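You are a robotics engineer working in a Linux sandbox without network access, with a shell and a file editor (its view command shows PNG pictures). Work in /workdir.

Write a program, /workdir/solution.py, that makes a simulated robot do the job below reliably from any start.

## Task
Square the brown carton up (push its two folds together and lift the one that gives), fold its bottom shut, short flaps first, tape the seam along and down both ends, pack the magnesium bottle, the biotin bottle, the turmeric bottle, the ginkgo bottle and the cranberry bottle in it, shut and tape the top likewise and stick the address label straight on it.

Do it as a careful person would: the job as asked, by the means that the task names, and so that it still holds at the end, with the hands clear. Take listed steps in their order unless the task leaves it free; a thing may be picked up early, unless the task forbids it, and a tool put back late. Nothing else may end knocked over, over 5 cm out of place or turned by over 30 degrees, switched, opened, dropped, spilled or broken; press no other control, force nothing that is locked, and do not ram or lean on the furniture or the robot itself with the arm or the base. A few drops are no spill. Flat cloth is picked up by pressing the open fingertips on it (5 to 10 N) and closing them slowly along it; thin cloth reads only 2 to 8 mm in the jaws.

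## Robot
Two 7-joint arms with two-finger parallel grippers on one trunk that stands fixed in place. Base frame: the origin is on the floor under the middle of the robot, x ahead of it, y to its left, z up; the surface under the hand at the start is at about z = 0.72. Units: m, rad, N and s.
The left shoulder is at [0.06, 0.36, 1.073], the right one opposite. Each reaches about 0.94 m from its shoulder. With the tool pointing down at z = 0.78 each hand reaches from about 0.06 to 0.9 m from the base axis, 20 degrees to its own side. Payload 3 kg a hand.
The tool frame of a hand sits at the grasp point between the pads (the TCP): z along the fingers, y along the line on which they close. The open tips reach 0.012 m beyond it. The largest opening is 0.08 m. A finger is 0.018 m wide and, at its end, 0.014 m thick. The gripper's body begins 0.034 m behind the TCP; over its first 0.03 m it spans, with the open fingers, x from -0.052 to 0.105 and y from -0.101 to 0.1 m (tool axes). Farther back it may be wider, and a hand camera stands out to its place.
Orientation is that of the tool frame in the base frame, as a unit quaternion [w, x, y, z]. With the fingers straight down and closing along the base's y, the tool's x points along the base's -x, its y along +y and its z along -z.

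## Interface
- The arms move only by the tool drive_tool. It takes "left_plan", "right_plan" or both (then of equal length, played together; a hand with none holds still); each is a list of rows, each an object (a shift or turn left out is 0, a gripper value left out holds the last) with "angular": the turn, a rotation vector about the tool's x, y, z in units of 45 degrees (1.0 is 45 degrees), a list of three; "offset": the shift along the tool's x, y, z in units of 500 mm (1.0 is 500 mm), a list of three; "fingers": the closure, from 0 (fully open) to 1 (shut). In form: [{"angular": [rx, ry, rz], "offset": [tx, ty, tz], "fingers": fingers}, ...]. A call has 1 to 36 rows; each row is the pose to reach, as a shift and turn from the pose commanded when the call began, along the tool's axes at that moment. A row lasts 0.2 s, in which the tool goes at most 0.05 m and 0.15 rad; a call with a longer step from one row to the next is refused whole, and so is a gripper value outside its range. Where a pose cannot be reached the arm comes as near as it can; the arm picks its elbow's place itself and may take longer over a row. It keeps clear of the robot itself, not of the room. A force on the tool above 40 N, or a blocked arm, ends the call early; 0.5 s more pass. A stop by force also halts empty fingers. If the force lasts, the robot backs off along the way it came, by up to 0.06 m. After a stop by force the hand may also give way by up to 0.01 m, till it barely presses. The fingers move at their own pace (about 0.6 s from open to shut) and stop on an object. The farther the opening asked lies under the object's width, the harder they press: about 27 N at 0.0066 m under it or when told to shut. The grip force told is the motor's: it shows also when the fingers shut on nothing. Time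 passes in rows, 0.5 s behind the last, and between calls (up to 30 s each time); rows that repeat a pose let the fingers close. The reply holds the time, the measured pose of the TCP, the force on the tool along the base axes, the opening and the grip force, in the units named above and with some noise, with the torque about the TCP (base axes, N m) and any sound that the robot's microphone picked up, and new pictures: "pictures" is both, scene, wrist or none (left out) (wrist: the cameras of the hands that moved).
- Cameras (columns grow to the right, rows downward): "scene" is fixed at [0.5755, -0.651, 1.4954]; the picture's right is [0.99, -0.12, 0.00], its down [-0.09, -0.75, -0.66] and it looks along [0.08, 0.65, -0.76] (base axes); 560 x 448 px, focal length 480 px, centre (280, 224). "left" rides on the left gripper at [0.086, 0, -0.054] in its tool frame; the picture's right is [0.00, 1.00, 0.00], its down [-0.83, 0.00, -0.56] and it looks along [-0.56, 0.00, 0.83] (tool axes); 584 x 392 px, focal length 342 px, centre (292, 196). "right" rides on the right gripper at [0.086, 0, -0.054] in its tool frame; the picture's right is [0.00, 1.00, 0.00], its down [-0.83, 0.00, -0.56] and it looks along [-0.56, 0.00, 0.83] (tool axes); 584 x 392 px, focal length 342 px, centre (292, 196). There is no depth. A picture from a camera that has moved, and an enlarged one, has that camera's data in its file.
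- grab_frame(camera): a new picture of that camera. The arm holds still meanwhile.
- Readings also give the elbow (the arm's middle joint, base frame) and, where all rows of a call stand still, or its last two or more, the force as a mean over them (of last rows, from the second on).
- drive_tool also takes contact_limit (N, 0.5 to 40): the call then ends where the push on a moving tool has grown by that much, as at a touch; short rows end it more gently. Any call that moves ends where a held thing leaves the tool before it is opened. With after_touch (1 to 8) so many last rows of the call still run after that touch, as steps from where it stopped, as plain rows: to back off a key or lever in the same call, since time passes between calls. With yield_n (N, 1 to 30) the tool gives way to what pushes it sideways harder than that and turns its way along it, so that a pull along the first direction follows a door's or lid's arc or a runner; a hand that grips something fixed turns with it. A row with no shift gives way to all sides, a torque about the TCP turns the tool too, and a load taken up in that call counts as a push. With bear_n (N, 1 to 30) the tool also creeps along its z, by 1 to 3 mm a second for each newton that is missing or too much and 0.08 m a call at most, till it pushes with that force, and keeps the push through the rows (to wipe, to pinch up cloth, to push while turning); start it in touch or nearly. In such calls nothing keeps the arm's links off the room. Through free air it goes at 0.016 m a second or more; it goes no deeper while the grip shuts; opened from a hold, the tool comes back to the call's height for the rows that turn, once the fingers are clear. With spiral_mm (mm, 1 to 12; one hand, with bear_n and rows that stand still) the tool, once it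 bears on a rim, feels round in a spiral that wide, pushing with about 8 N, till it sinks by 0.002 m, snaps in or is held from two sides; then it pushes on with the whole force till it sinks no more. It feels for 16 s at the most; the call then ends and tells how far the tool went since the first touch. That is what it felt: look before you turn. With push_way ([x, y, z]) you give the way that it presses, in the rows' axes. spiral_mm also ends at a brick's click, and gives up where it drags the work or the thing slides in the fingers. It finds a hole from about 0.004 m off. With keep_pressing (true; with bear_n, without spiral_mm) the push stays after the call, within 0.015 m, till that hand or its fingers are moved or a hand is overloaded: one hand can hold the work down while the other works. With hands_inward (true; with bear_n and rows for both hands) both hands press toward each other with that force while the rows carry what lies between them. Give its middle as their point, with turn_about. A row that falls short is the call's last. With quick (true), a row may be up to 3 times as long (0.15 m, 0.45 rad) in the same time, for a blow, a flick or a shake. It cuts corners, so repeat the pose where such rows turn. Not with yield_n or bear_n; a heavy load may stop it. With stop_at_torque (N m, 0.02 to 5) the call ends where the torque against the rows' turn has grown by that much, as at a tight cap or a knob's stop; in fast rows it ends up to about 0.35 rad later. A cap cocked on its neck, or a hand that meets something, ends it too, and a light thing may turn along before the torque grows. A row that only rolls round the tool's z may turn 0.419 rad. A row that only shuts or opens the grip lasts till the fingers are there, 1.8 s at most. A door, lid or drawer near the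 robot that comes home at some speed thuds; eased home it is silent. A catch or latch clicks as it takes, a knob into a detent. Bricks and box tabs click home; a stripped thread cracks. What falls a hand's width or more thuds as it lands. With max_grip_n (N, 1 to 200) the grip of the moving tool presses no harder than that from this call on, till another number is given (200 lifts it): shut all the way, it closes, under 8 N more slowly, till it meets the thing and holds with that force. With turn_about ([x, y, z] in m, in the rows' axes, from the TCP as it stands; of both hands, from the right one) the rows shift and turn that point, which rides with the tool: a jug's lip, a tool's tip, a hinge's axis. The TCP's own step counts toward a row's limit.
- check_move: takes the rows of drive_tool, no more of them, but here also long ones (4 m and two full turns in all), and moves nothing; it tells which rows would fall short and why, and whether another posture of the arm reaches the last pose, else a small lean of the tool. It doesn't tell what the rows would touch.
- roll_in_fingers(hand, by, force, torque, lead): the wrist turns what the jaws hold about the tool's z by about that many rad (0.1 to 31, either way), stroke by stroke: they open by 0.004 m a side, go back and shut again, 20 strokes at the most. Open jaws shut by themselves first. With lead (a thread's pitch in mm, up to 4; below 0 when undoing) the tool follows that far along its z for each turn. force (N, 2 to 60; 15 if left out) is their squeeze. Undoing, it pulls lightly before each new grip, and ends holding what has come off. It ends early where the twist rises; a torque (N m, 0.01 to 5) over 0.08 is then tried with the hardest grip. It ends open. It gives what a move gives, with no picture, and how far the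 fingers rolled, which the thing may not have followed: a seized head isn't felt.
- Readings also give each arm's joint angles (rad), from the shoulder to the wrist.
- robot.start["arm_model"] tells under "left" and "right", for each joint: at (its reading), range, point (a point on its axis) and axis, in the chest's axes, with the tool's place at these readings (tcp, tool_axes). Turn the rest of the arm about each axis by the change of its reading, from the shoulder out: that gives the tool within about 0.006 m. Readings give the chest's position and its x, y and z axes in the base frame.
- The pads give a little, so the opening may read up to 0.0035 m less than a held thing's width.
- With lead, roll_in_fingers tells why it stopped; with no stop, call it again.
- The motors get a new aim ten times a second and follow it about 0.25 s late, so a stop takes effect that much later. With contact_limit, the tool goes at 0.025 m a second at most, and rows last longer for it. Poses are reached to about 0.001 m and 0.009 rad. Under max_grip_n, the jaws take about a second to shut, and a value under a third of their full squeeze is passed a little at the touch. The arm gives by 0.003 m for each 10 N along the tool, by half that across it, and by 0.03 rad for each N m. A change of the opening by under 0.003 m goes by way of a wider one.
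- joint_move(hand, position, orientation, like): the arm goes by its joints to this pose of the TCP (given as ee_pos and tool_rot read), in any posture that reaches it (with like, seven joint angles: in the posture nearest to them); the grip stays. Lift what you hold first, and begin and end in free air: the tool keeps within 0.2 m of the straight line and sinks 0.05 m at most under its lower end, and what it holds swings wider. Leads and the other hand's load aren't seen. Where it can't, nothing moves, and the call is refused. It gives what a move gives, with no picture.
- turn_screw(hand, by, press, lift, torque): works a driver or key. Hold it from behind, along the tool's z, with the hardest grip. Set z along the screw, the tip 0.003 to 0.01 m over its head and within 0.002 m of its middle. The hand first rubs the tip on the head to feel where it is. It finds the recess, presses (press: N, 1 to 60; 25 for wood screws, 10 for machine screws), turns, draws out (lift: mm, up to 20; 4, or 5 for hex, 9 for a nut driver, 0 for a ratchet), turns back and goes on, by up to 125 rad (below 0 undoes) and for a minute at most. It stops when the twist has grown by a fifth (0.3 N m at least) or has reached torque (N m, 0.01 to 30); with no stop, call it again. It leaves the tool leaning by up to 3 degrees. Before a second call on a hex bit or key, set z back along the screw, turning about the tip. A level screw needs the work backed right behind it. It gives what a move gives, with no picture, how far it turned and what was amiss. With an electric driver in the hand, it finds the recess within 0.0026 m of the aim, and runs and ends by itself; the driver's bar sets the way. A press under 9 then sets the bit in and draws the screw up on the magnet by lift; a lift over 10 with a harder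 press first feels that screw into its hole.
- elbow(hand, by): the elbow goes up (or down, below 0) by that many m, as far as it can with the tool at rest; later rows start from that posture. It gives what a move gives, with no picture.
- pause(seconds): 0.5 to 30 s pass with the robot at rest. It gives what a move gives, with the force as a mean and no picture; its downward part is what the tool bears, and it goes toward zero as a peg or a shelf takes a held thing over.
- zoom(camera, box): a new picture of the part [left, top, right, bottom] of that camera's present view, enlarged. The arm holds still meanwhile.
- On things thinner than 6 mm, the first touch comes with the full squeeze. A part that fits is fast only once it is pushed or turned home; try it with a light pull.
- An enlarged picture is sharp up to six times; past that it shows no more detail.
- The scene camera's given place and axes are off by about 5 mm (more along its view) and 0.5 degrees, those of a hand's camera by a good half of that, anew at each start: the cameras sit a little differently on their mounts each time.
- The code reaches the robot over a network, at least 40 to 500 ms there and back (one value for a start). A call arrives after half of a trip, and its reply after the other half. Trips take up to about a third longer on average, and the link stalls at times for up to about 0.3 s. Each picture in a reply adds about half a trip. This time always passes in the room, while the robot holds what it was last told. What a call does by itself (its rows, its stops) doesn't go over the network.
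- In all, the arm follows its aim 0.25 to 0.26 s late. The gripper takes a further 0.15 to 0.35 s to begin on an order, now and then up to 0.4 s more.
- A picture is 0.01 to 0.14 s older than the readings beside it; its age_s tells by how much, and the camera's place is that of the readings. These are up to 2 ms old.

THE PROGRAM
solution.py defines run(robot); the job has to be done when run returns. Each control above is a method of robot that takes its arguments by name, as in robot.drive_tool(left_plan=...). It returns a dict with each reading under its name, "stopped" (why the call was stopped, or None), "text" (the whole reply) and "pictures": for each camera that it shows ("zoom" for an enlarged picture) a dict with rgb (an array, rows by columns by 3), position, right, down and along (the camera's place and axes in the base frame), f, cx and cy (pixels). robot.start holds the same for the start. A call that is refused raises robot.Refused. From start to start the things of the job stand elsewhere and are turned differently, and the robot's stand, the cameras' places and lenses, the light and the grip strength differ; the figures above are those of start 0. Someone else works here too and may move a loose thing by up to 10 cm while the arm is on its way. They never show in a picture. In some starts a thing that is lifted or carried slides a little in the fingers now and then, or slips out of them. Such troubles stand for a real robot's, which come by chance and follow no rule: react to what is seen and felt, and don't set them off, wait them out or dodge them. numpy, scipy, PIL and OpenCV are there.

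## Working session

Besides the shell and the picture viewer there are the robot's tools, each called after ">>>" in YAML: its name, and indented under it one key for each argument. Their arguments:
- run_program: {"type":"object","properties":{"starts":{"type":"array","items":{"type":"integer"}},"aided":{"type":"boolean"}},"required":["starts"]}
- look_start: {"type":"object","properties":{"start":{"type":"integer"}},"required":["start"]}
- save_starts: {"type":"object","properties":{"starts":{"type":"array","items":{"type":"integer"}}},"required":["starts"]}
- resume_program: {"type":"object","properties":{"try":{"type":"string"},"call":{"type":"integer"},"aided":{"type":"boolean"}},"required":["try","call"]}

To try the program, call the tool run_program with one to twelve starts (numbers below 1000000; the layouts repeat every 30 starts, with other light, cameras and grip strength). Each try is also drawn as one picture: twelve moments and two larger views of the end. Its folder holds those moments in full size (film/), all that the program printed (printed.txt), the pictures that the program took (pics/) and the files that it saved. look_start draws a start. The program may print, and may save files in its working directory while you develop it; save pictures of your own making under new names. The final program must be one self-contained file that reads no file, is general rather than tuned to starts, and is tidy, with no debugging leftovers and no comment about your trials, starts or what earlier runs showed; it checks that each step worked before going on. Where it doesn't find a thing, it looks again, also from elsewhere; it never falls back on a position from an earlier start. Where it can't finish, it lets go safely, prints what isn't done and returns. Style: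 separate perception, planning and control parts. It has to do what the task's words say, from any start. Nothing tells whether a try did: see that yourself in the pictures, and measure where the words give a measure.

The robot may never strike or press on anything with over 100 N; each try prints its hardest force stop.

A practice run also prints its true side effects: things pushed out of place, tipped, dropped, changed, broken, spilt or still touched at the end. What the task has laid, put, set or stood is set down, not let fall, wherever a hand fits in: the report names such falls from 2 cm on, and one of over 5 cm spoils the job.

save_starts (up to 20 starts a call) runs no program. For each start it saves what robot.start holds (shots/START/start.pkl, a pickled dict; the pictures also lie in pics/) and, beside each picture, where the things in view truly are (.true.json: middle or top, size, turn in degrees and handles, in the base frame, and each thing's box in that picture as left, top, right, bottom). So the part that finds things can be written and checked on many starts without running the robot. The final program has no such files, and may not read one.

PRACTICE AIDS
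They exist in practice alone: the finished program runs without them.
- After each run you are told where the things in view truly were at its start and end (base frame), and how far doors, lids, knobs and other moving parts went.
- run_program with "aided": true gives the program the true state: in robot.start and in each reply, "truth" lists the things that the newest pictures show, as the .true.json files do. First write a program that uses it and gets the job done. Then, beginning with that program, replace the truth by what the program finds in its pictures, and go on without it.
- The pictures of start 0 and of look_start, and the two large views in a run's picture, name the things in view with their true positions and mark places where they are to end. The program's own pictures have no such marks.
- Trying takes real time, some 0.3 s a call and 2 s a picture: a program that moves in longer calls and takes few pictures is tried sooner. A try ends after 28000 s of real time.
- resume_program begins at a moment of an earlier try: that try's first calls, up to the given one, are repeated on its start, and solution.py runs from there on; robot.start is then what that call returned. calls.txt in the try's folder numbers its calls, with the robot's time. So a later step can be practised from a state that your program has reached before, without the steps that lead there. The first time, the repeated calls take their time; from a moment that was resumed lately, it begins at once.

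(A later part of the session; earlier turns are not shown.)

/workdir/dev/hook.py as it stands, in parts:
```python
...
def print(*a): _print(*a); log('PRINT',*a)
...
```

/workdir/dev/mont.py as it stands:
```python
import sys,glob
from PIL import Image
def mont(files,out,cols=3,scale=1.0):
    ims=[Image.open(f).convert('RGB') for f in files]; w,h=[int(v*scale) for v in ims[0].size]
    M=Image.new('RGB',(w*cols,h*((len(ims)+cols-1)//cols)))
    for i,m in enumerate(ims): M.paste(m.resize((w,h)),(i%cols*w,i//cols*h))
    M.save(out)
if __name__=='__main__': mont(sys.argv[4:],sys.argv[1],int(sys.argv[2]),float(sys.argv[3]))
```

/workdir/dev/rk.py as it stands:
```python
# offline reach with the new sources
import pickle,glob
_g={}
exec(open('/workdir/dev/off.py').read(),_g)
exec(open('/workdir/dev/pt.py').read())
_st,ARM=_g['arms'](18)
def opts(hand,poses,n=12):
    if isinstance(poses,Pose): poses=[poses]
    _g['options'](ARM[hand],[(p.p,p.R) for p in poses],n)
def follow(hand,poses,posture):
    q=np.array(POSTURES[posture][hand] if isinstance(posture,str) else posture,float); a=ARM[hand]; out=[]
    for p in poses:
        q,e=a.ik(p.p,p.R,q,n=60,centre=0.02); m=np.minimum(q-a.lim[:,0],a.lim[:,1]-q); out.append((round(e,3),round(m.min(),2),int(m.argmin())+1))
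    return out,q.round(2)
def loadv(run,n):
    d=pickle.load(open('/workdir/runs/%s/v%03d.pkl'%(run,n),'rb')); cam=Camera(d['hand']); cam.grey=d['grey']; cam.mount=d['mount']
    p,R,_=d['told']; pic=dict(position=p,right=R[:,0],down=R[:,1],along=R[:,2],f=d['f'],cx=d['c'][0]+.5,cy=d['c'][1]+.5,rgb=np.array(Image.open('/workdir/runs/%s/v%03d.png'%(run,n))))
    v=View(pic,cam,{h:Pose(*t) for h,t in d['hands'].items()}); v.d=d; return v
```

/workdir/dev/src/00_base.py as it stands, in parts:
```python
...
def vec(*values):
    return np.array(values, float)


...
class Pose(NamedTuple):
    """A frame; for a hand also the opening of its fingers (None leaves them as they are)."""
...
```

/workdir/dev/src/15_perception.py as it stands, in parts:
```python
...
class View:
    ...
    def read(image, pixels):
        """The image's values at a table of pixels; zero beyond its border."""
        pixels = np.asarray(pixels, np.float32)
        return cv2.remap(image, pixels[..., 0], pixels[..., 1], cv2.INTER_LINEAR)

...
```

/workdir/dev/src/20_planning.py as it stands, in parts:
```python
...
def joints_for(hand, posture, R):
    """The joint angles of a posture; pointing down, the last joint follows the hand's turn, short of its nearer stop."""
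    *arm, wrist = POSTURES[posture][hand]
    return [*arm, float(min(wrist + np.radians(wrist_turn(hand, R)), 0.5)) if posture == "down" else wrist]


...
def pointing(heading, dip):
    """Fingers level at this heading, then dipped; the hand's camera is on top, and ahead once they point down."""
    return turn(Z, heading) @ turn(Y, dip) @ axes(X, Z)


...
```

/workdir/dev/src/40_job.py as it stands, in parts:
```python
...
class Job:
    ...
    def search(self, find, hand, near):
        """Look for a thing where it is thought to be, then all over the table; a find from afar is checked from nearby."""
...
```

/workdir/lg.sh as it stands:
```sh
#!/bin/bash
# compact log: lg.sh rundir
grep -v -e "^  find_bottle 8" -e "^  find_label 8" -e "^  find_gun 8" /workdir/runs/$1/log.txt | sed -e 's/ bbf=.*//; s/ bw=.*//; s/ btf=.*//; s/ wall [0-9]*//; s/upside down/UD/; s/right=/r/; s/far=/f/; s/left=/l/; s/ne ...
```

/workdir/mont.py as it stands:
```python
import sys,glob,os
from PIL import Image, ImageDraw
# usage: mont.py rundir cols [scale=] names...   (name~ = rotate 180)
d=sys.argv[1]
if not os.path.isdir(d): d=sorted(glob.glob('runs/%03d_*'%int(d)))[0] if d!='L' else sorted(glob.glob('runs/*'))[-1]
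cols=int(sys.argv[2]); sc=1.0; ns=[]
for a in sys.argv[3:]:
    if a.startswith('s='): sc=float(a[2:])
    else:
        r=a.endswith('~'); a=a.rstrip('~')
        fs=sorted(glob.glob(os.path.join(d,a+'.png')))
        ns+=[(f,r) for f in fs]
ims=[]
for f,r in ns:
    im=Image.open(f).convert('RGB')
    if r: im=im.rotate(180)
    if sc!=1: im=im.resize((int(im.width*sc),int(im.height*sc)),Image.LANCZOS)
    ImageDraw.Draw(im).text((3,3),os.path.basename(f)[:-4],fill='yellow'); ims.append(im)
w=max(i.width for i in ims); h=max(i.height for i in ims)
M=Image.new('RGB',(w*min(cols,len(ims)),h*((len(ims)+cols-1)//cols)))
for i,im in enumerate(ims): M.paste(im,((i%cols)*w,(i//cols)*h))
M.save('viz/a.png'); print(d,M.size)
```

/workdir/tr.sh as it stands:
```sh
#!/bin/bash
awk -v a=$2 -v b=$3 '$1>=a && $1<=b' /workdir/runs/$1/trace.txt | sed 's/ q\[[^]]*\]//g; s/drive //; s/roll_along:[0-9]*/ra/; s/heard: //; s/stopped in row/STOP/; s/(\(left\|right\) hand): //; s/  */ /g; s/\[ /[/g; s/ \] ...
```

```bash
cd /workdir; ./tr.sh 081_start103 162 190 130; echo; ./tr.sh 081_start93 225 248 130
```

```text
163 341 hang_gun:1851 R [0.822 -0.129 1.034] F[-0.5 1.6 -4.5] g0.0220 | 
164 343 pause meet_wall:1322 | 
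165 345 meet_wall:1324 R [0.806 -0.129 1.034] F[0.5 0.2 -4.9] g0.0220 | STOP 7 the force on the tool changed by as much as was ask
166 346 follow:1335 R [0.803 -0.133 1.034] F[5.6 -0.8 -3.2] g0.0220 | 
167 347 follow:1335 R [0.803 -0.133 1.034] F[5. 0. -3.7] g0.0220 | 
168 348 follow:1335 R [0.803 -0.132 1.042] F[5.1 0. -5.4] g0.0220 | 
169 350 follow:1335 R [0.803 -0.133 1.051] F[4.1 -1. -3.9] g0.0220 | 
170 351 follow:1335 R [0.802 -0.133 1.052] F[5.7 -0.7 -4.3] g0.0220 | 
171 352 follow:1335 R [0.802 -0.133 1.062] F[7. -0.2 -4.6] g0.0220 | 
172 353 follow:1335 R [0.802 -0.133 1.07] F[5.2 0. -4.4] g0.0220 | 
173 354 follow:1335 R [0.803 -0.132 1.079] F[4.6 -1.5 -2.3] g0.0220 | 
174 355 follow:1335 R [0.801 -0.132 1.082] F[2.9 -0.6 -0.5] g0.0220 | 
175 356 follow:1335 R [0.8 -0.131 1.085] F[0.3 -0.7 -4.1] g0.0220 | 
176 357 follow:1335 R [0.796 -0.132 1.088] F[-0.5 -0.2 -4.4] g0.0220 | 
177 358 follow:1335 R [0.791 -0.132 1.089] F[-0.4 -0.8 -3.4] g0.0220 | 
178 360 follow:1335 R [0.782 -0.132 1.09] F[0.6 0.7 -0.4] g0.0220 | 
179 361 follow:1335 R [0.781 -0.132 1.09] F[1. 0. 3.9] g0.0220 | 
180 362 follow:1335 R [0.773 -0.132 1.089] F[1.2 0.2 4.8] g0.0220 | 
181 363 follow:1335 R [0.758 -0.133 1.089] F[1.5 0.7 2.6] g0.0220 | 
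182 364 follow:1335 R [0.743 -0.132 1.09] F[1. 0.7 3.5] g0.0220 | 
183 366 follow:1335 R [0.729 -0.132 1.089] F[0.7 1.4 3.4] g0.0220 | 
184 367 unload:1562 R [0.729 -0.132 1.169] F[-0.3 0.6 -4.2] g0.0220 | 
185 375 put_gun:1784 R [0.752 -0.45 0.834] F[-0.1 -0.8 -3.8] g0.0220 | 
186 377 put_gun:1785 R [0.75 -0.45 0.764] F[0.9 -0.5 -4.3] g0.0220 | 
187 379 put_gun:1786 R [0.751 -0.45 0.757] F[-0.2 0.4 -4.6] g0.0220 | STOP 4 the force on the tool changed by as much as was asked
188 380 put_gun:1787 R [0.751 -0.45 0.757] F[-0.7 -0.1 -0.5] g0.0399 | 
189 382 put_gun:1789 R [0.743 -0.451 0.858] F[0.3 -0.1 -0.3] g0.0399 | 
190 384 withdraw:1573 R [0.744 -0.45 0.916] F[-0.2 0.8 -0.1] g0.0399 | 

226 442 hang_gun:1851 R [0.821 -0.125 1.033] F[-1.5 0.3 -4.2] g0.0219 | 
227 444 pause meet_wall:1322 | 
228 446 meet_wall:1324 R [0.806 -0.125 1.035] F[1.1 -1. -4.9] g0.0219 | STOP 7 the force on the tool changed by as much as was ask
229 447 follow:1335 R [0.803 -0.126 1.033] F[4.9 0.4 -4.4] g0.0219 | rip
230 448 follow:1335 R [0.803 -0.125 1.033] F[5.4 0.4 -4.6] g0.0219 | 
231 449 follow:1335 R [0.803 -0.126 1.041] F[5.2 -0.7 -3.3] g0.0219 | 
232 450 follow:1335 R [0.803 -0.126 1.05] F[4.1 -0.3 -3.7] g0.0219 | 
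233 451 follow:1335 R [0.802 -0.126 1.05] F[6.4 0.5 -3.5] g0.0219 | 
234 452 follow:1335 R [0.802 -0.127 1.061] F[4.6 -0.3 -4.] g0.0219 | 
235 453 follow:1335 R [0.801 -0.128 1.061] F[5.7 0.5 -4.1] g0.0219 | 
236 454 follow:1335 R [0.801 -0.128 1.069] F[6.6 -0.3 -4.2] g0.0219 | 
237 455 follow:1335 R [0.803 -0.126 1.078] F[2.6 -0.2 -3.2] g0.0219 | 
238 456 follow:1335 R [0.802 -0.126 1.082] F[2.6 -0.1 -1.1] g0.0219 | 
239 456 follow:1335 R [0.8 -0.125 1.085] F[0.7 0.1 -3.8] g0.0219 | 
240 457 follow:1335 R [0.796 -0.126 1.088] F[1.7 -0.4 -2.3] g0.0219 | 
241 458 follow:1335 R [0.79 -0.127 1.089] F[-0.5 -0.1 -3.3] g0.0219 | 
242 459 follow:1335 R [0.781 -0.126 1.09] F[-0.2 0.1 -2.8] g0.0219 | 
243 460 follow:1335 R [0.781 -0.125 1.09] F[0.8 -0.8 3.3] g0.0219 | 
244 461 follow:1335 R [0.772 -0.126 1.089] F[1.1 1.2 5.1] g0.0219 | snap, rip
245 462 follow:1335 R [0.758 -0.126 1.09] F[-0.4 0.3 1.8] g0.0219 | rip
246 464 follow:1335 R [0.744 -0.127 1.089] F[1. -0.1 4.9] g0.0219 | 
247 465 follow:1335 R [0.729 -0.126 1.09] F[1.1 0.1 5.5] g0.0219 | rip
248 470 tape:1834 L [0.654 -0.056 0.927] F[-0.4 -0.3 -1.4] g0.0802 | 
```

```bash
cd /workdir; ./tr.sh 081_start101 491 514 130; echo;  ./tr.sh 081_start103 219 242 130; for d in runs/08[01]_*; do echo $d $(grep -c "roll " $d/log.txt) $(grep -h -e "snap" $d/log.txt | sed 's/.*TEXT [0-9]* //; s/:[0-9]* heard//' | tr '\n' ';'); done
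```

```text
492 858 hang_gun:1851 R [0.79 -0.138 0.959] F[-0.4 0. -3.1] g0.0221 | 
493 860 pause meet_wall:1322 | 
494 862 meet_wall:1324 R [0.779 -0.139 0.961] F[1.1 0.3 -4.2] g0.0221 | STOP 6 the force on the tool changed by as much as was ask
495 862 follow:1335 R [0.777 -0.14 0.96] F[5.9 0. -3.9] g0.0221 | 
496 863 follow:1335 R [0.777 -0.14 0.96] F[5.5 0.4 -3.8] g0.0221 | 
497 864 follow:1335 R [0.777 -0.14 0.967] F[4.7 0.3 -4.] g0.0221 | 
498 865 follow:1335 R [0.776 -0.14 0.968] F[6.4 0.5 -4.7] g0.0221 | 
499 866 follow:1335 R [0.777 -0.141 0.977] F[5.3 0.4 -4.3] g0.0221 | 
500 867 follow:1335 R [0.776 -0.141 0.987] F[5.1 0.1 -4.8] g0.0221 | 
501 868 follow:1335 R [0.777 -0.141 0.996] F[5.4 0.4 -4.3] g0.0221 | 
502 868 follow:1335 R [0.777 -0.14 1.004] F[3.3 0.3 -1.2] g0.0221 | 
503 869 follow:1335 R [0.775 -0.14 1.008] F[1.5 -0.9 -2.3] g0.0221 | 
504 870 follow:1335 R [0.773 -0.14 1.01] F[1.4 0.4 -2.9] g0.0221 | 
505 871 follow:1335 R [0.769 -0.14 1.014] F[1.1 0.4 -2.] g0.0221 | 
506 872 follow:1335 R [0.764 -0.14 1.016] F[1.5 0.5 -2.] g0.0221 | 
507 873 follow:1335 R [0.756 -0.141 1.016] F[-0.2 0.9 0.6] g0.0221 | 
508 874 follow:1335 R [0.748 -0.141 1.015] F[1. -0.6 1.] g0.0221 | 
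509 875 follow:1335 R [0.733 -0.141 1.015] F[0.1 0.3 2.3] g0.0221 | 
510 876 follow:1335 R [0.718 -0.141 1.015] F[0.9 0.4 3.] g0.0221 | 
511 876 follow:1335 R [0.703 -0.141 1.016] F[0.4 -0.3 3.2] g0.0221 | 
512 878 unload:1562 R [0.703 -0.141 1.17] F[-0.2 0.3 -3.8] g0.0221 | 
513 886 put_gun:1784 R [0.744 -0.473 0.83] F[-0.9 -0.3 -3.] g0.0221 | 
514 886 put_gun:1785 R [0.743 -0.474 0.763] F[0.8 0.1 -3.8] g0.0221 | 

220 439 hang_gun:1851 R [0.807 -0.126 1.033] F[0.5 0.1 -4.2] g0.0216 | 
221 441 pause meet_wall:1322 | 
222 443 meet_wall:1324 R [0.795 -0.127 1.032] F[1.6 -0.4 -4.3] g0.0216 | STOP 6 the force on the tool changed by as much as was as
223 444 follow:1335 R [0.793 -0.126 1.033] F[5.1 -1. -6.] g0.0216 | rip
224 445 follow:1335 R [0.793 -0.126 1.033] F[4.8 -1.3 -3.5] g0.0216 | 
225 447 follow:1335 R [0.794 -0.126 1.04] F[4.4 -0.4 -4.2] g0.0216 | rip
226 448 follow:1335 R [0.792 -0.126 1.041] F[5.9 -0.2 -5.4] g0.0216 | 
227 449 follow:1335 R [0.792 -0.126 1.051] F[5.7 -0.9 -4.5] g0.0216 | 
228 450 follow:1335 R [0.793 -0.126 1.06] F[5.4 -0.4 -4.6] g0.0216 | rip
229 451 follow:1335 R [0.793 -0.126 1.07] F[4.6 -0.9 -3.4] g0.0216 | 
230 452 follow:1335 R [0.792 -0.126 1.07] F[5.6 -0.2 -3.5] g0.0216 | 
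231 454 follow:1335 R [0.793 -0.125 1.078] F[3.2 0.1 -1.9] g0.0216 | 
232 454 follow:1335 R [0.792 -0.125 1.081] F[2.1 1. -2.6] g0.0216 | 
233 456 follow:1335 R [0.79 -0.125 1.085] F[2.7 0. -2.8] g0.0216 | 
234 457 follow:1335 R [0.786 -0.125 1.088] F[0.2 0.7 -3.9] g0.0216 | 
235 458 follow:1335 R [0.78 -0.125 1.09] F[0. 0.1 -3.6] g0.0216 | 
236 459 follow:1335 R [0.772 -0.125 1.089] F[-0.1 -0.8 -3.5] g0.0216 | 
237 460 follow:1335 R [0.772 -0.124 1.089] F[0. 0.1 0.3] g0.0216 | rip
238 461 follow:1335 R [0.771 -0.124 1.089] F[1. 0.1 4.1] g0.0216 | 
239 462 follow:1335 R [0.764 -0.124 1.089] F[0.5 0.6 4.] g0.0216 | rip
240 464 follow:1335 R [0.749 -0.124 1.089] F[0.8 0.6 3.9] g0.0216 | rip
241 465 follow:1335 R [0.734 -0.125 1.089] F[1.4 0.4 2.7] g0.0216 | 
242 466 follow:1335 R [0.719 -0.124 1.089] F[1. 0.3 2.5] g0.0216 | rip
runs/080_start42 3 tape: snap;
runs/080_start44 6 tape: snap;tape: snap;
runs/080_start47 6 tape: snap;tape: snap;
runs/080_start50 3 tape: snap;
runs/080_start90 12 tape: snap;tape: snap;tape: snap;tape: snap;
runs/080_start91 6 tape: snap;follow: snap, rip;tape:1799 right hand out of reach, approached as far as the arm can: row 12 (row 12: joint 4 at its end (1 is at the shoulder); short by 0.01 m and 0.017 rad) heard: snap;
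runs/080_start93 0
runs/080_start94 9 tape: snap;tape: snap;tape: snap;
runs/080_start96 6 tape: snap;tape: snap;
runs/080_start97 3 tape: snap;
runs/080_start98 6 tape: snap;tape: snap;
runs/080_start99 0
runs/081_start100 6 tear_off: snap;tear_off: snap;
runs/081_start101 8 tear_off: snap;tear_off: snap;
runs/081_start102 3 tear_off: snap;
runs/081_start103 8 tear_off: snap;tear_off: snap;
runs/081_start42 6 tear_off: snap;tear_off: snap;
runs/081_start50 6 tear_off: snap;tear_off: snap;
runs/081_start90 6 tear_off: snap;tear_off: snap;
runs/081_start93 6 follow: snap, rip;tear_off: snap;tear_off: snap;
runs/081_start94 3 tear_off: snap;
runs/081_start95 3 tear_off: snap;
runs/081_start97 3 tear_off: snap;
runs/081_start98 6 tear_off: snap;tear_off: snap;
```

```bash
cd /workdir; cat > /tmp/t2.py <<'E'
import glob,re
for d in sorted(glob.glob('runs/08[01]_*')):
    L=open(d+'/trace.txt').read().split('\n'); i=0; 
    for i,l in enumerate(L):
        if 'meet_wall' in l and 'drive' in l:
            s='';j=i+1
            while 'follow' in L[j]:
                m=re.search(r'F\[\s*(\S+)\s+(\S+)\s+(\S+?)\s*\]',L[j]); f=float(m.group(1))
                s+=('S' if 'snap' in L[j] else 'R' if 'rip' in L[j] else '.')+('%d'%max(0,round(f)) if j-i<9 else ''); j+=1
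            print(d[5:],L[i].split()[0],'*' if 'rip' in L[i] else ' ',s)
E
python3 /tmp/t2.py
```

```text
080_start42 203   .6.5R6.6R6.5R4.1......RR.R
080_start44 161   .3R5.4.6R6.5R4.6........RRR.R
080_start44 538   R6.5R5.6R5.6R4.2......R.RR
080_start47 206   R6.5R6.4.5R5.5R3......RR.R
080_start47 425 * .3.4.5.5R7.4.5R6........R.RRR
080_start50 164   R6.5R5.5R5.5R4.1......RRR.
080_start90 218   R6.6R5.5R4.6.5.4.R...R.RR.
080_start90 314   R5.5R5.5R4.6.4.5...R....RRR.
080_start90 411   R6.4.5R3.6.5R5.6....R..RR.R
080_start90 542   R5.5.5.6R5.5R4.6....R...RR.R
080_start91 185 * .2.4.3.4.3.5.4.3......R..R.....R.RR.R
080_start91 457   R4.4.4.4.4.5.4.5..R....R.....R.R.RR
080_start94 203   .3R4.5.5R4.6R6.5..R...RR.R
080_start94 294 * .3.5.6R5.6R4.5.4........R.R.R
080_start94 391 * .3.4.5.7.6.6R6.6R...R..RR.R
080_start96 184   .4R4.6.6R5.5R5.5........RRR.R.
080_start96 443 * .6.6R5.6R5.5R5.2.......RRR
080_start97 164   .4R5.5R4.5.5R4.5......R.RR.R
080_start98 176   R5.6R6.5R4.5.5R4......RR.R
080_start98 516   R5.4.7R5.6.6R5.6......R.RRR
081_start100 166 * .5.4.5.4.5R5.5R5.....R..RRR.
081_start100 386   R5.5.4.5R4.5.5R5....R...R.RR
081_start101 202 * .2.4.4.6.6R6.6R5......R.R..RR
081_start101 494   .6.6.5.6.5.5.5.3.........
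081_start101 626   R4.4.6.5R6.5R5.6......R.RRR
081_start102 202   R6.5R6.5R5.6R5.1....R.RRR.
081_start103 165   .6.5.5.4.6.7.5.5..........
081_start103 222   R5.5R4.6.6R5.5.6......R.RR.R
081_start103 552 * .5.6R5.5R5.6R4.2.....RRR
081_start42 203   .3R5.4.5R6.6R4.6.......R.R.R
081_start42 547 * .4.5.5R4.6.4.6R5........R.RRR.
081_start50 164   R5.6R5.6.4.6R5.5.....R..RRR.
081_start50 482   R4.5.6R5.5R5.6.0.....R.RRR
081_start90 207   R6.6R5.4.6R6.6.3.R....RRR.
081_start90 473   R6.5R4.5.5R5.4.5....R...RRR.
081_start93 228   R5.5.5.4.6.5.6.7.......SR.R
081_start93 323   R5.6R6.5R5.4.6R2.......RRRR
081_start94 219 * .1.5.4.5R5.6R6.5......RR.RR
081_start95 184   R4.3.5.6R5.7R5.4.......RRR.R
081_start97 163   .4R4.4.4.5.4.5.4.R...R....R.RRR.
081_start98 174   .4.6.5R6.6R5.4.5.......RRR.R
081_start98 479 * .4.6.4.6R5.6R6.5.......R.RRR
```

```bash
cd /workdir; grep -n "snap" runs/080_start91/trace.txt | cut -c1-150; ./tr.sh 080_start91 478 512 100; ./lg.sh 081_start94 140 | sed -n '/INJECT 364/,$p' | grep -v "^  see" | head -50
```

```text
223:253 382 drive tape:1799 R [ 0.33  -0.136  1.028] F[-0.6  0.  -3.2] g0.0240 q[-0.2 -0.5  0.3  3.   1.7  1.6 -0.5] | heard: snap
450:516 817 drive follow:1309 R [ 0.353 -0.126  0.855] F[-3.9 -1.  -3.8] g0.0223 q[-0.2  0.4  0.3  2.8  1.7  1.4 -1.3] | heard: snap, rip
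452:518 820 drive tape:1799 R [ 0.307 -0.129  0.946] F[-0.5 -0.3 -3.8] g0.0225 q[ 0.1 -0.1  0.1  3.   1.8  1.5 -0.8] | right hand out of reach, approa
478 771 follow:1309 R [0.771 -0.125 1.015] F[2.9 0.4 -2.6] g0.0225 | 
479 772 follow:1309 R [0.767 -0.123 1.018] F[2.8 -0.1 -0.1] g0.0225 | rip
480 773 follow:1309 R [0.757 -0.124 1.018] F[1.9 0.3 2.7] g0.0223 | 
481 774 follow:1309 R [0.748 -0.124 1.018] F[0.8 0.4 4.9] g0.0223 | rip
482 775 follow:1309 R [0.731 -0.125 1.018] F[1.3 -0.5 4.2] g0.0223 | 
483 776 follow:1309 R [0.717 -0.124 1.018] F[1.5 0. 3.2] g0.0223 | rip
484 777 follow:1309 R [0.703 -0.125 1.018] F[0.7 -0.5 2.2] g0.0223 | rip
485 782 tape:1795 L [0.627 -0.057 0.855] F[-0.2 -0.7 -0.9] g0.0804 | 
486 783 tape:1795 L [0.628 -0.058 0.848] F[-0.3 -0.7 0.6] g0.0804 | STOP 3 the force on the tool cha
487 785 tape:1795 L [0.628 -0.058 0.847] F[-2.2 3.4 19.8] g0.0804 | 
488 786 follow:1309 R [0.702 -0.126 1.019] F[0.2 0.3 -3.6] g0.0223 | 
489 787 follow:1309 R [0.701 -0.126 1.018] F[0.5 -0.6 0.3] g0.0223 | 
490 788 follow:1309 R [0.703 -0.125 1.018] F[0.4 -1.2 5.6] g0.0223 | 
491 790 follow:1309 R [0.657 -0.125 1.022] F[2.5 -0.1 6.3] g0.0223 | rip
492 791 follow:1309 R [0.61 -0.126 1.02] F[0. 0.6 4.5] g0.0223 | rip
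493 793 follow:1309 R [0.562 -0.126 1.014] F[0.1 -0.1 3.3] g0.0223 | rip
494 795 follow:1309 R [0.518 -0.126 1.003] F[0.8 -0.6 2.9] g0.0223 | rip
495 797 follow:1309 R [0.474 -0.126 0.987] F[-0.4 -0.6 1.6] g0.0223 | rip
496 798 follow:1309 R [0.435 -0.127 0.967] F[-0.5 -0.7 1.6] g0.0223 | rip
497 800 follow:1309 R [0.399 -0.127 0.944] F[0.3 0.6 1.7] g0.0223 | rip
498 801 follow:1309 R [0.374 -0.128 0.932] F[0.1 0. 0.4] g0.0224 | rip
499 802 follow:1309 R [0.374 -0.127 0.929] F[-1.9 -0.3 0.2] g0.0225 | 
500 803 follow:1309 R [0.374 -0.127 0.927] F[-0.9 0.7 1.7] g0.0229 | 
501 804 follow:1309 R [0.355 -0.128 0.926] F[0.2 0.3 -4.2] g0.0220 | 
502 805 follow:1309 R [0.348 -0.128 0.921] F[-0.4 0.1 -3.9] g0.0220 | 
503 806 follow:1309 R [0.342 -0.127 0.914] F[-0.4 1.1 -4.5] g0.0220 | 
504 807 follow:1309 R [0.338 -0.126 0.895] F[0. -0.6 -4.8] g0.0220 | 
505 808 follow:1309 R [0.346 -0.126 0.896] F[0.3 -0.6 -4.7] g0.0220 | 
506 809 follow:1309 R [0.348 -0.126 0.895] F[0.4 0.5 -2.9] g0.0220 | 
507 810 follow:1309 R [0.35 -0.127 0.895] F[-1.6 -0.5 -4.3] g0.0220 | 
508 810 follow:1309 R [0.351 -0.126 0.895] F[-5.4 -0.6 -4.4] g0.0220 | rip
509 811 follow:1309 R [0.351 -0.127 0.889] F[-4.4 0.2 -3.4] g0.0220 | 
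510 812 follow:1309 R [0.351 -0.127 0.889] F[-5. -0.2 -4.8] g0.0220 | 
511 812 follow:1309 R [0.351 -0.127 0.883] F[-4.2 -0.6 -3.9] g0.0220 | 
512 813 follow:1309 R [0.352 -0.126 0.883] F[-4.7 -1.3 -3.9] g0.0218 | 
INJECT 364 turmeric [0.716 0.114 0.95 ]
PRINT Trying again: injected
STEP find_slipped_bottle call 374 t=665
  inside 381 turmeric {'mag': 0, 'bio': 0, 'tur': 0, 'gin': 0, 'cra': 0} [0.768, 0.087, 0.744]
  find_bottle 388 turmeric x=0.769 y=0.086 yaw=-28 stance=lying floor=1 err [ 1. -1.] tilt 90
  find_bottle 392 ginkgo stance=upright x=0.748 y=0.252 yaw=0 floor=1 err [ 1. -2.]
  find_bottle 392 cranberry stance=upright x=0.774 y=0.168 yaw=0 floor=1 err [ 0. -1.]
STEP pack call 398 t=699
  find_bottle 402 ginkgo stance=upright x=0.748 y=0.254 yaw=0 floor=1 err [1. 0.]
PRINT Trying again: the fingers did not catch the ginkgo
STEP pack call 415 t=728
  find_bottle 419 ginkgo stance=upright x=0.668 y=0.296 yaw=0 floor=1 err [ 4. -0.]
  find_bottle 425 ginkgo stance=upright x=0.665 y=0.295 yaw=0 floor=1 err [ 1. -1.]
  find_bottle 429 ginkgo stance=upright x=0.664 y=0.295 yaw=0 floor=1 err [ 0. -1.]
  find_bottle 433 ginkgo stance=upright x=0.665 y=0.296 yaw=0 floor=1 err [1. 0.]
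  find_bottle 446 cranberry stance=upright x=0.775 y=0.168 yaw=0 floor=1 err [ 1. -1.]
  find_bottle 459 turmeric x=0.769 y=0.086 yaw=-29 stance=lying floor=1 err [ 1. -1.] tilt 90
PRINT Trying again: the fingers did not catch the turmeric
STEP spread_flaps call 473 t=838
STEP pack call 483 t=863
  find_bottle 488 turmeric x=0.774 y=0.088 yaw=-29 stance=lying floor=1 err [ 1. -1.] tilt 90
INJECT 496 turmeric [0.761 0.163 0.758]
PRINT Trying again: injected
STEP find_slipped_bottle call 505 t=898
  inside 512 turmeric {'mag': 0, 'bio': 0, 'tur': 0, 'gin': 0, 'cra': 0} [0.763, 0.155, 0.744]
  find_bottle 519 turmeric x=0.763 y=0.154 yaw=-51 stance=lying floor=1 err [ 0. -1.] tilt 90
STEP pack call 529 t=932
  find_bottle 534 turmeric x=0.763 y=0.154 yaw=-51 stance=lying floor=1 err [ 0. -1.] tilt 90
  find_bottle 549 turmeric x=0.760 y=0.162 yaw=-71 stance=lying floor=1 err [ 0. -1.] tilt 90
  find_bottle 564 turmeric stance=upright x=0.680 y=0.156 yaw=0 floor=1 err [ 1. -1.]
STEP shut_top call 578 t=1018
STOPPED by dev
END t=1018 calls 578
```

```bash
cd /workdir; cat > /tmp/t3.py <<'E'
exec(open('/workdir/dev/rk.py').read())
for x,y in ((0.57,0.0),(0.586,0.04),(0.7,0.0),(0.7,0.06),(0.77,0.0),(0.77,0.06)):
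    for h,d in ((-90,70),(90,100)):
        R=pointing(h,d); P=[Pose(vec(x,y+.04,z),R) for z in (1.08,1.0,0.9,0.85,0.8)]+[Pose(vec(x,y,0.8),R),Pose(vec(x,y+.04,.95),R),Pose(vec(.68,.18,.95),R),Pose(vec(.68,.18,.8),R)]
        o,q=follow('left',P,joints_for('left','down',R)); print(x,y,h,d,max(e[0] for e in o),min(o,key=lambda e:e[1]),q)
E
python3 /tmp/t3.py; python3 dev/mont.py /tmp/m.png 2 0.8 runs/081_start93/v489.png runs/081_start93/v491.png runs/081_start102/v451.png runs/081_start102/v449.png; ls runs/081_start93/v4[89]*.png
```

```text
0.57 0.0 -90 70 0.0 (np.float64(0.0), np.float64(0.22), 7) [ 0.51  0.7  -0.29  1.83  0.86  0.72  1.17]
0.57 0.0 90 100 0.0 (np.float64(0.0), np.float64(0.94), 4) [ 0.11  0.68  0.16  1.86  0.13  0.57 -1.45]
0.586 0.04 -90 70 0.0 (np.float64(0.0), np.float64(0.3), 7) [ 0.48  0.7  -0.26  1.83  0.83  0.71  1.19]
0.586 0.04 90 100 0.0 (np.float64(0.0), np.float64(0.93), 4) [ 0.11  0.68  0.15  1.86  0.14  0.57 -1.45]
0.7 0.0 -90 70 0.0 (np.float64(0.0), np.float64(0.26), 7) [ 0.55  0.72 -0.35  1.82  0.9   0.74  1.15]
0.7 0.0 90 100 0.0 (np.float64(0.0), np.float64(0.83), 2) [ 0.1   0.68  0.17  1.86  0.12  0.57 -1.44]
0.7 0.06 -90 70 0.0 (np.float64(0.0), np.float64(0.36), 7) [ 0.52  0.71 -0.31  1.83  0.87  0.73  1.17]
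0.7 0.06 90 100 0.0 (np.float64(0.0), np.float64(0.9), 2) [ 0.1   0.68  0.17  1.86  0.12  0.57 -1.44]
0.77 0.0 -90 70 0.0 (np.float64(0.0), np.float64(0.25), 7) [ 0.55  0.72 -0.35  1.82  0.9   0.74  1.15]
0.77 0.0 90 100 0.0 (np.float64(0.0), np.float64(0.58), 2) [ 0.1   0.68  0.17  1.86  0.12  0.57 -1.44]
0.77 0.06 -90 70 0.0 (np.float64(0.0), np.float64(0.34), 7) [ 0.53  0.71 -0.33  1.82  0.88  0.74  1.16]
0.77 0.06 90 100 0.0 (np.float64(0.0), np.float64(0.69), 2) [ 0.1   0.68  0.16  1.86  0.13  0.57 -1.45]
runs/081_start93/v483.png
runs/081_start93/v484.png
runs/081_start93/v487.png
runs/081_start93/v491.png
runs/081_start93/v496.png
runs/081_start93/v498.pngTraceback (most recent call last):
  File "/workdir/dev/mont.py", line 8, in <module>
    if __name__=='__main__': mont(sys.argv[4:],sys.argv[1],int(sys.argv[2]),float(sys.argv[3]))
                             ~~~~^^^^^^^^^^^^^^^^^^^^^^^^^^^^^^^^^^^^^^^^^^^^^^^^^^^^^^^^^^^^^^
  File "/workdir/dev/mont.py", line 4, in mont
    ims=[Image.open(f).convert('RGB') for f in files]; w,h=[int(v*scale) for v in ims[0].size]
         ~~~~~~~~~~^^^
    fp = builtins.open(filename, "rb")
FileNotFoundError: [Errno 2] No such file or directory: 'runs/081_start93/v489.png'
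```

View /tmp/m.png

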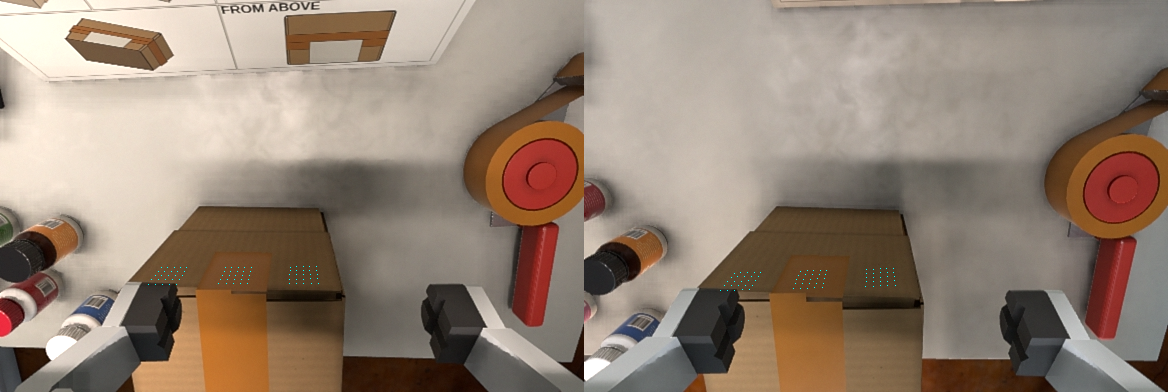

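```bash
cd /workdir; python3 dev/mont.py /tmp/m.png 2 0.8 runs/081_start93/v487.png runs/081_start93/v491.png runs/081_start102/v451.png runs/081_start102/v449.png
```

```text
(no output)
```

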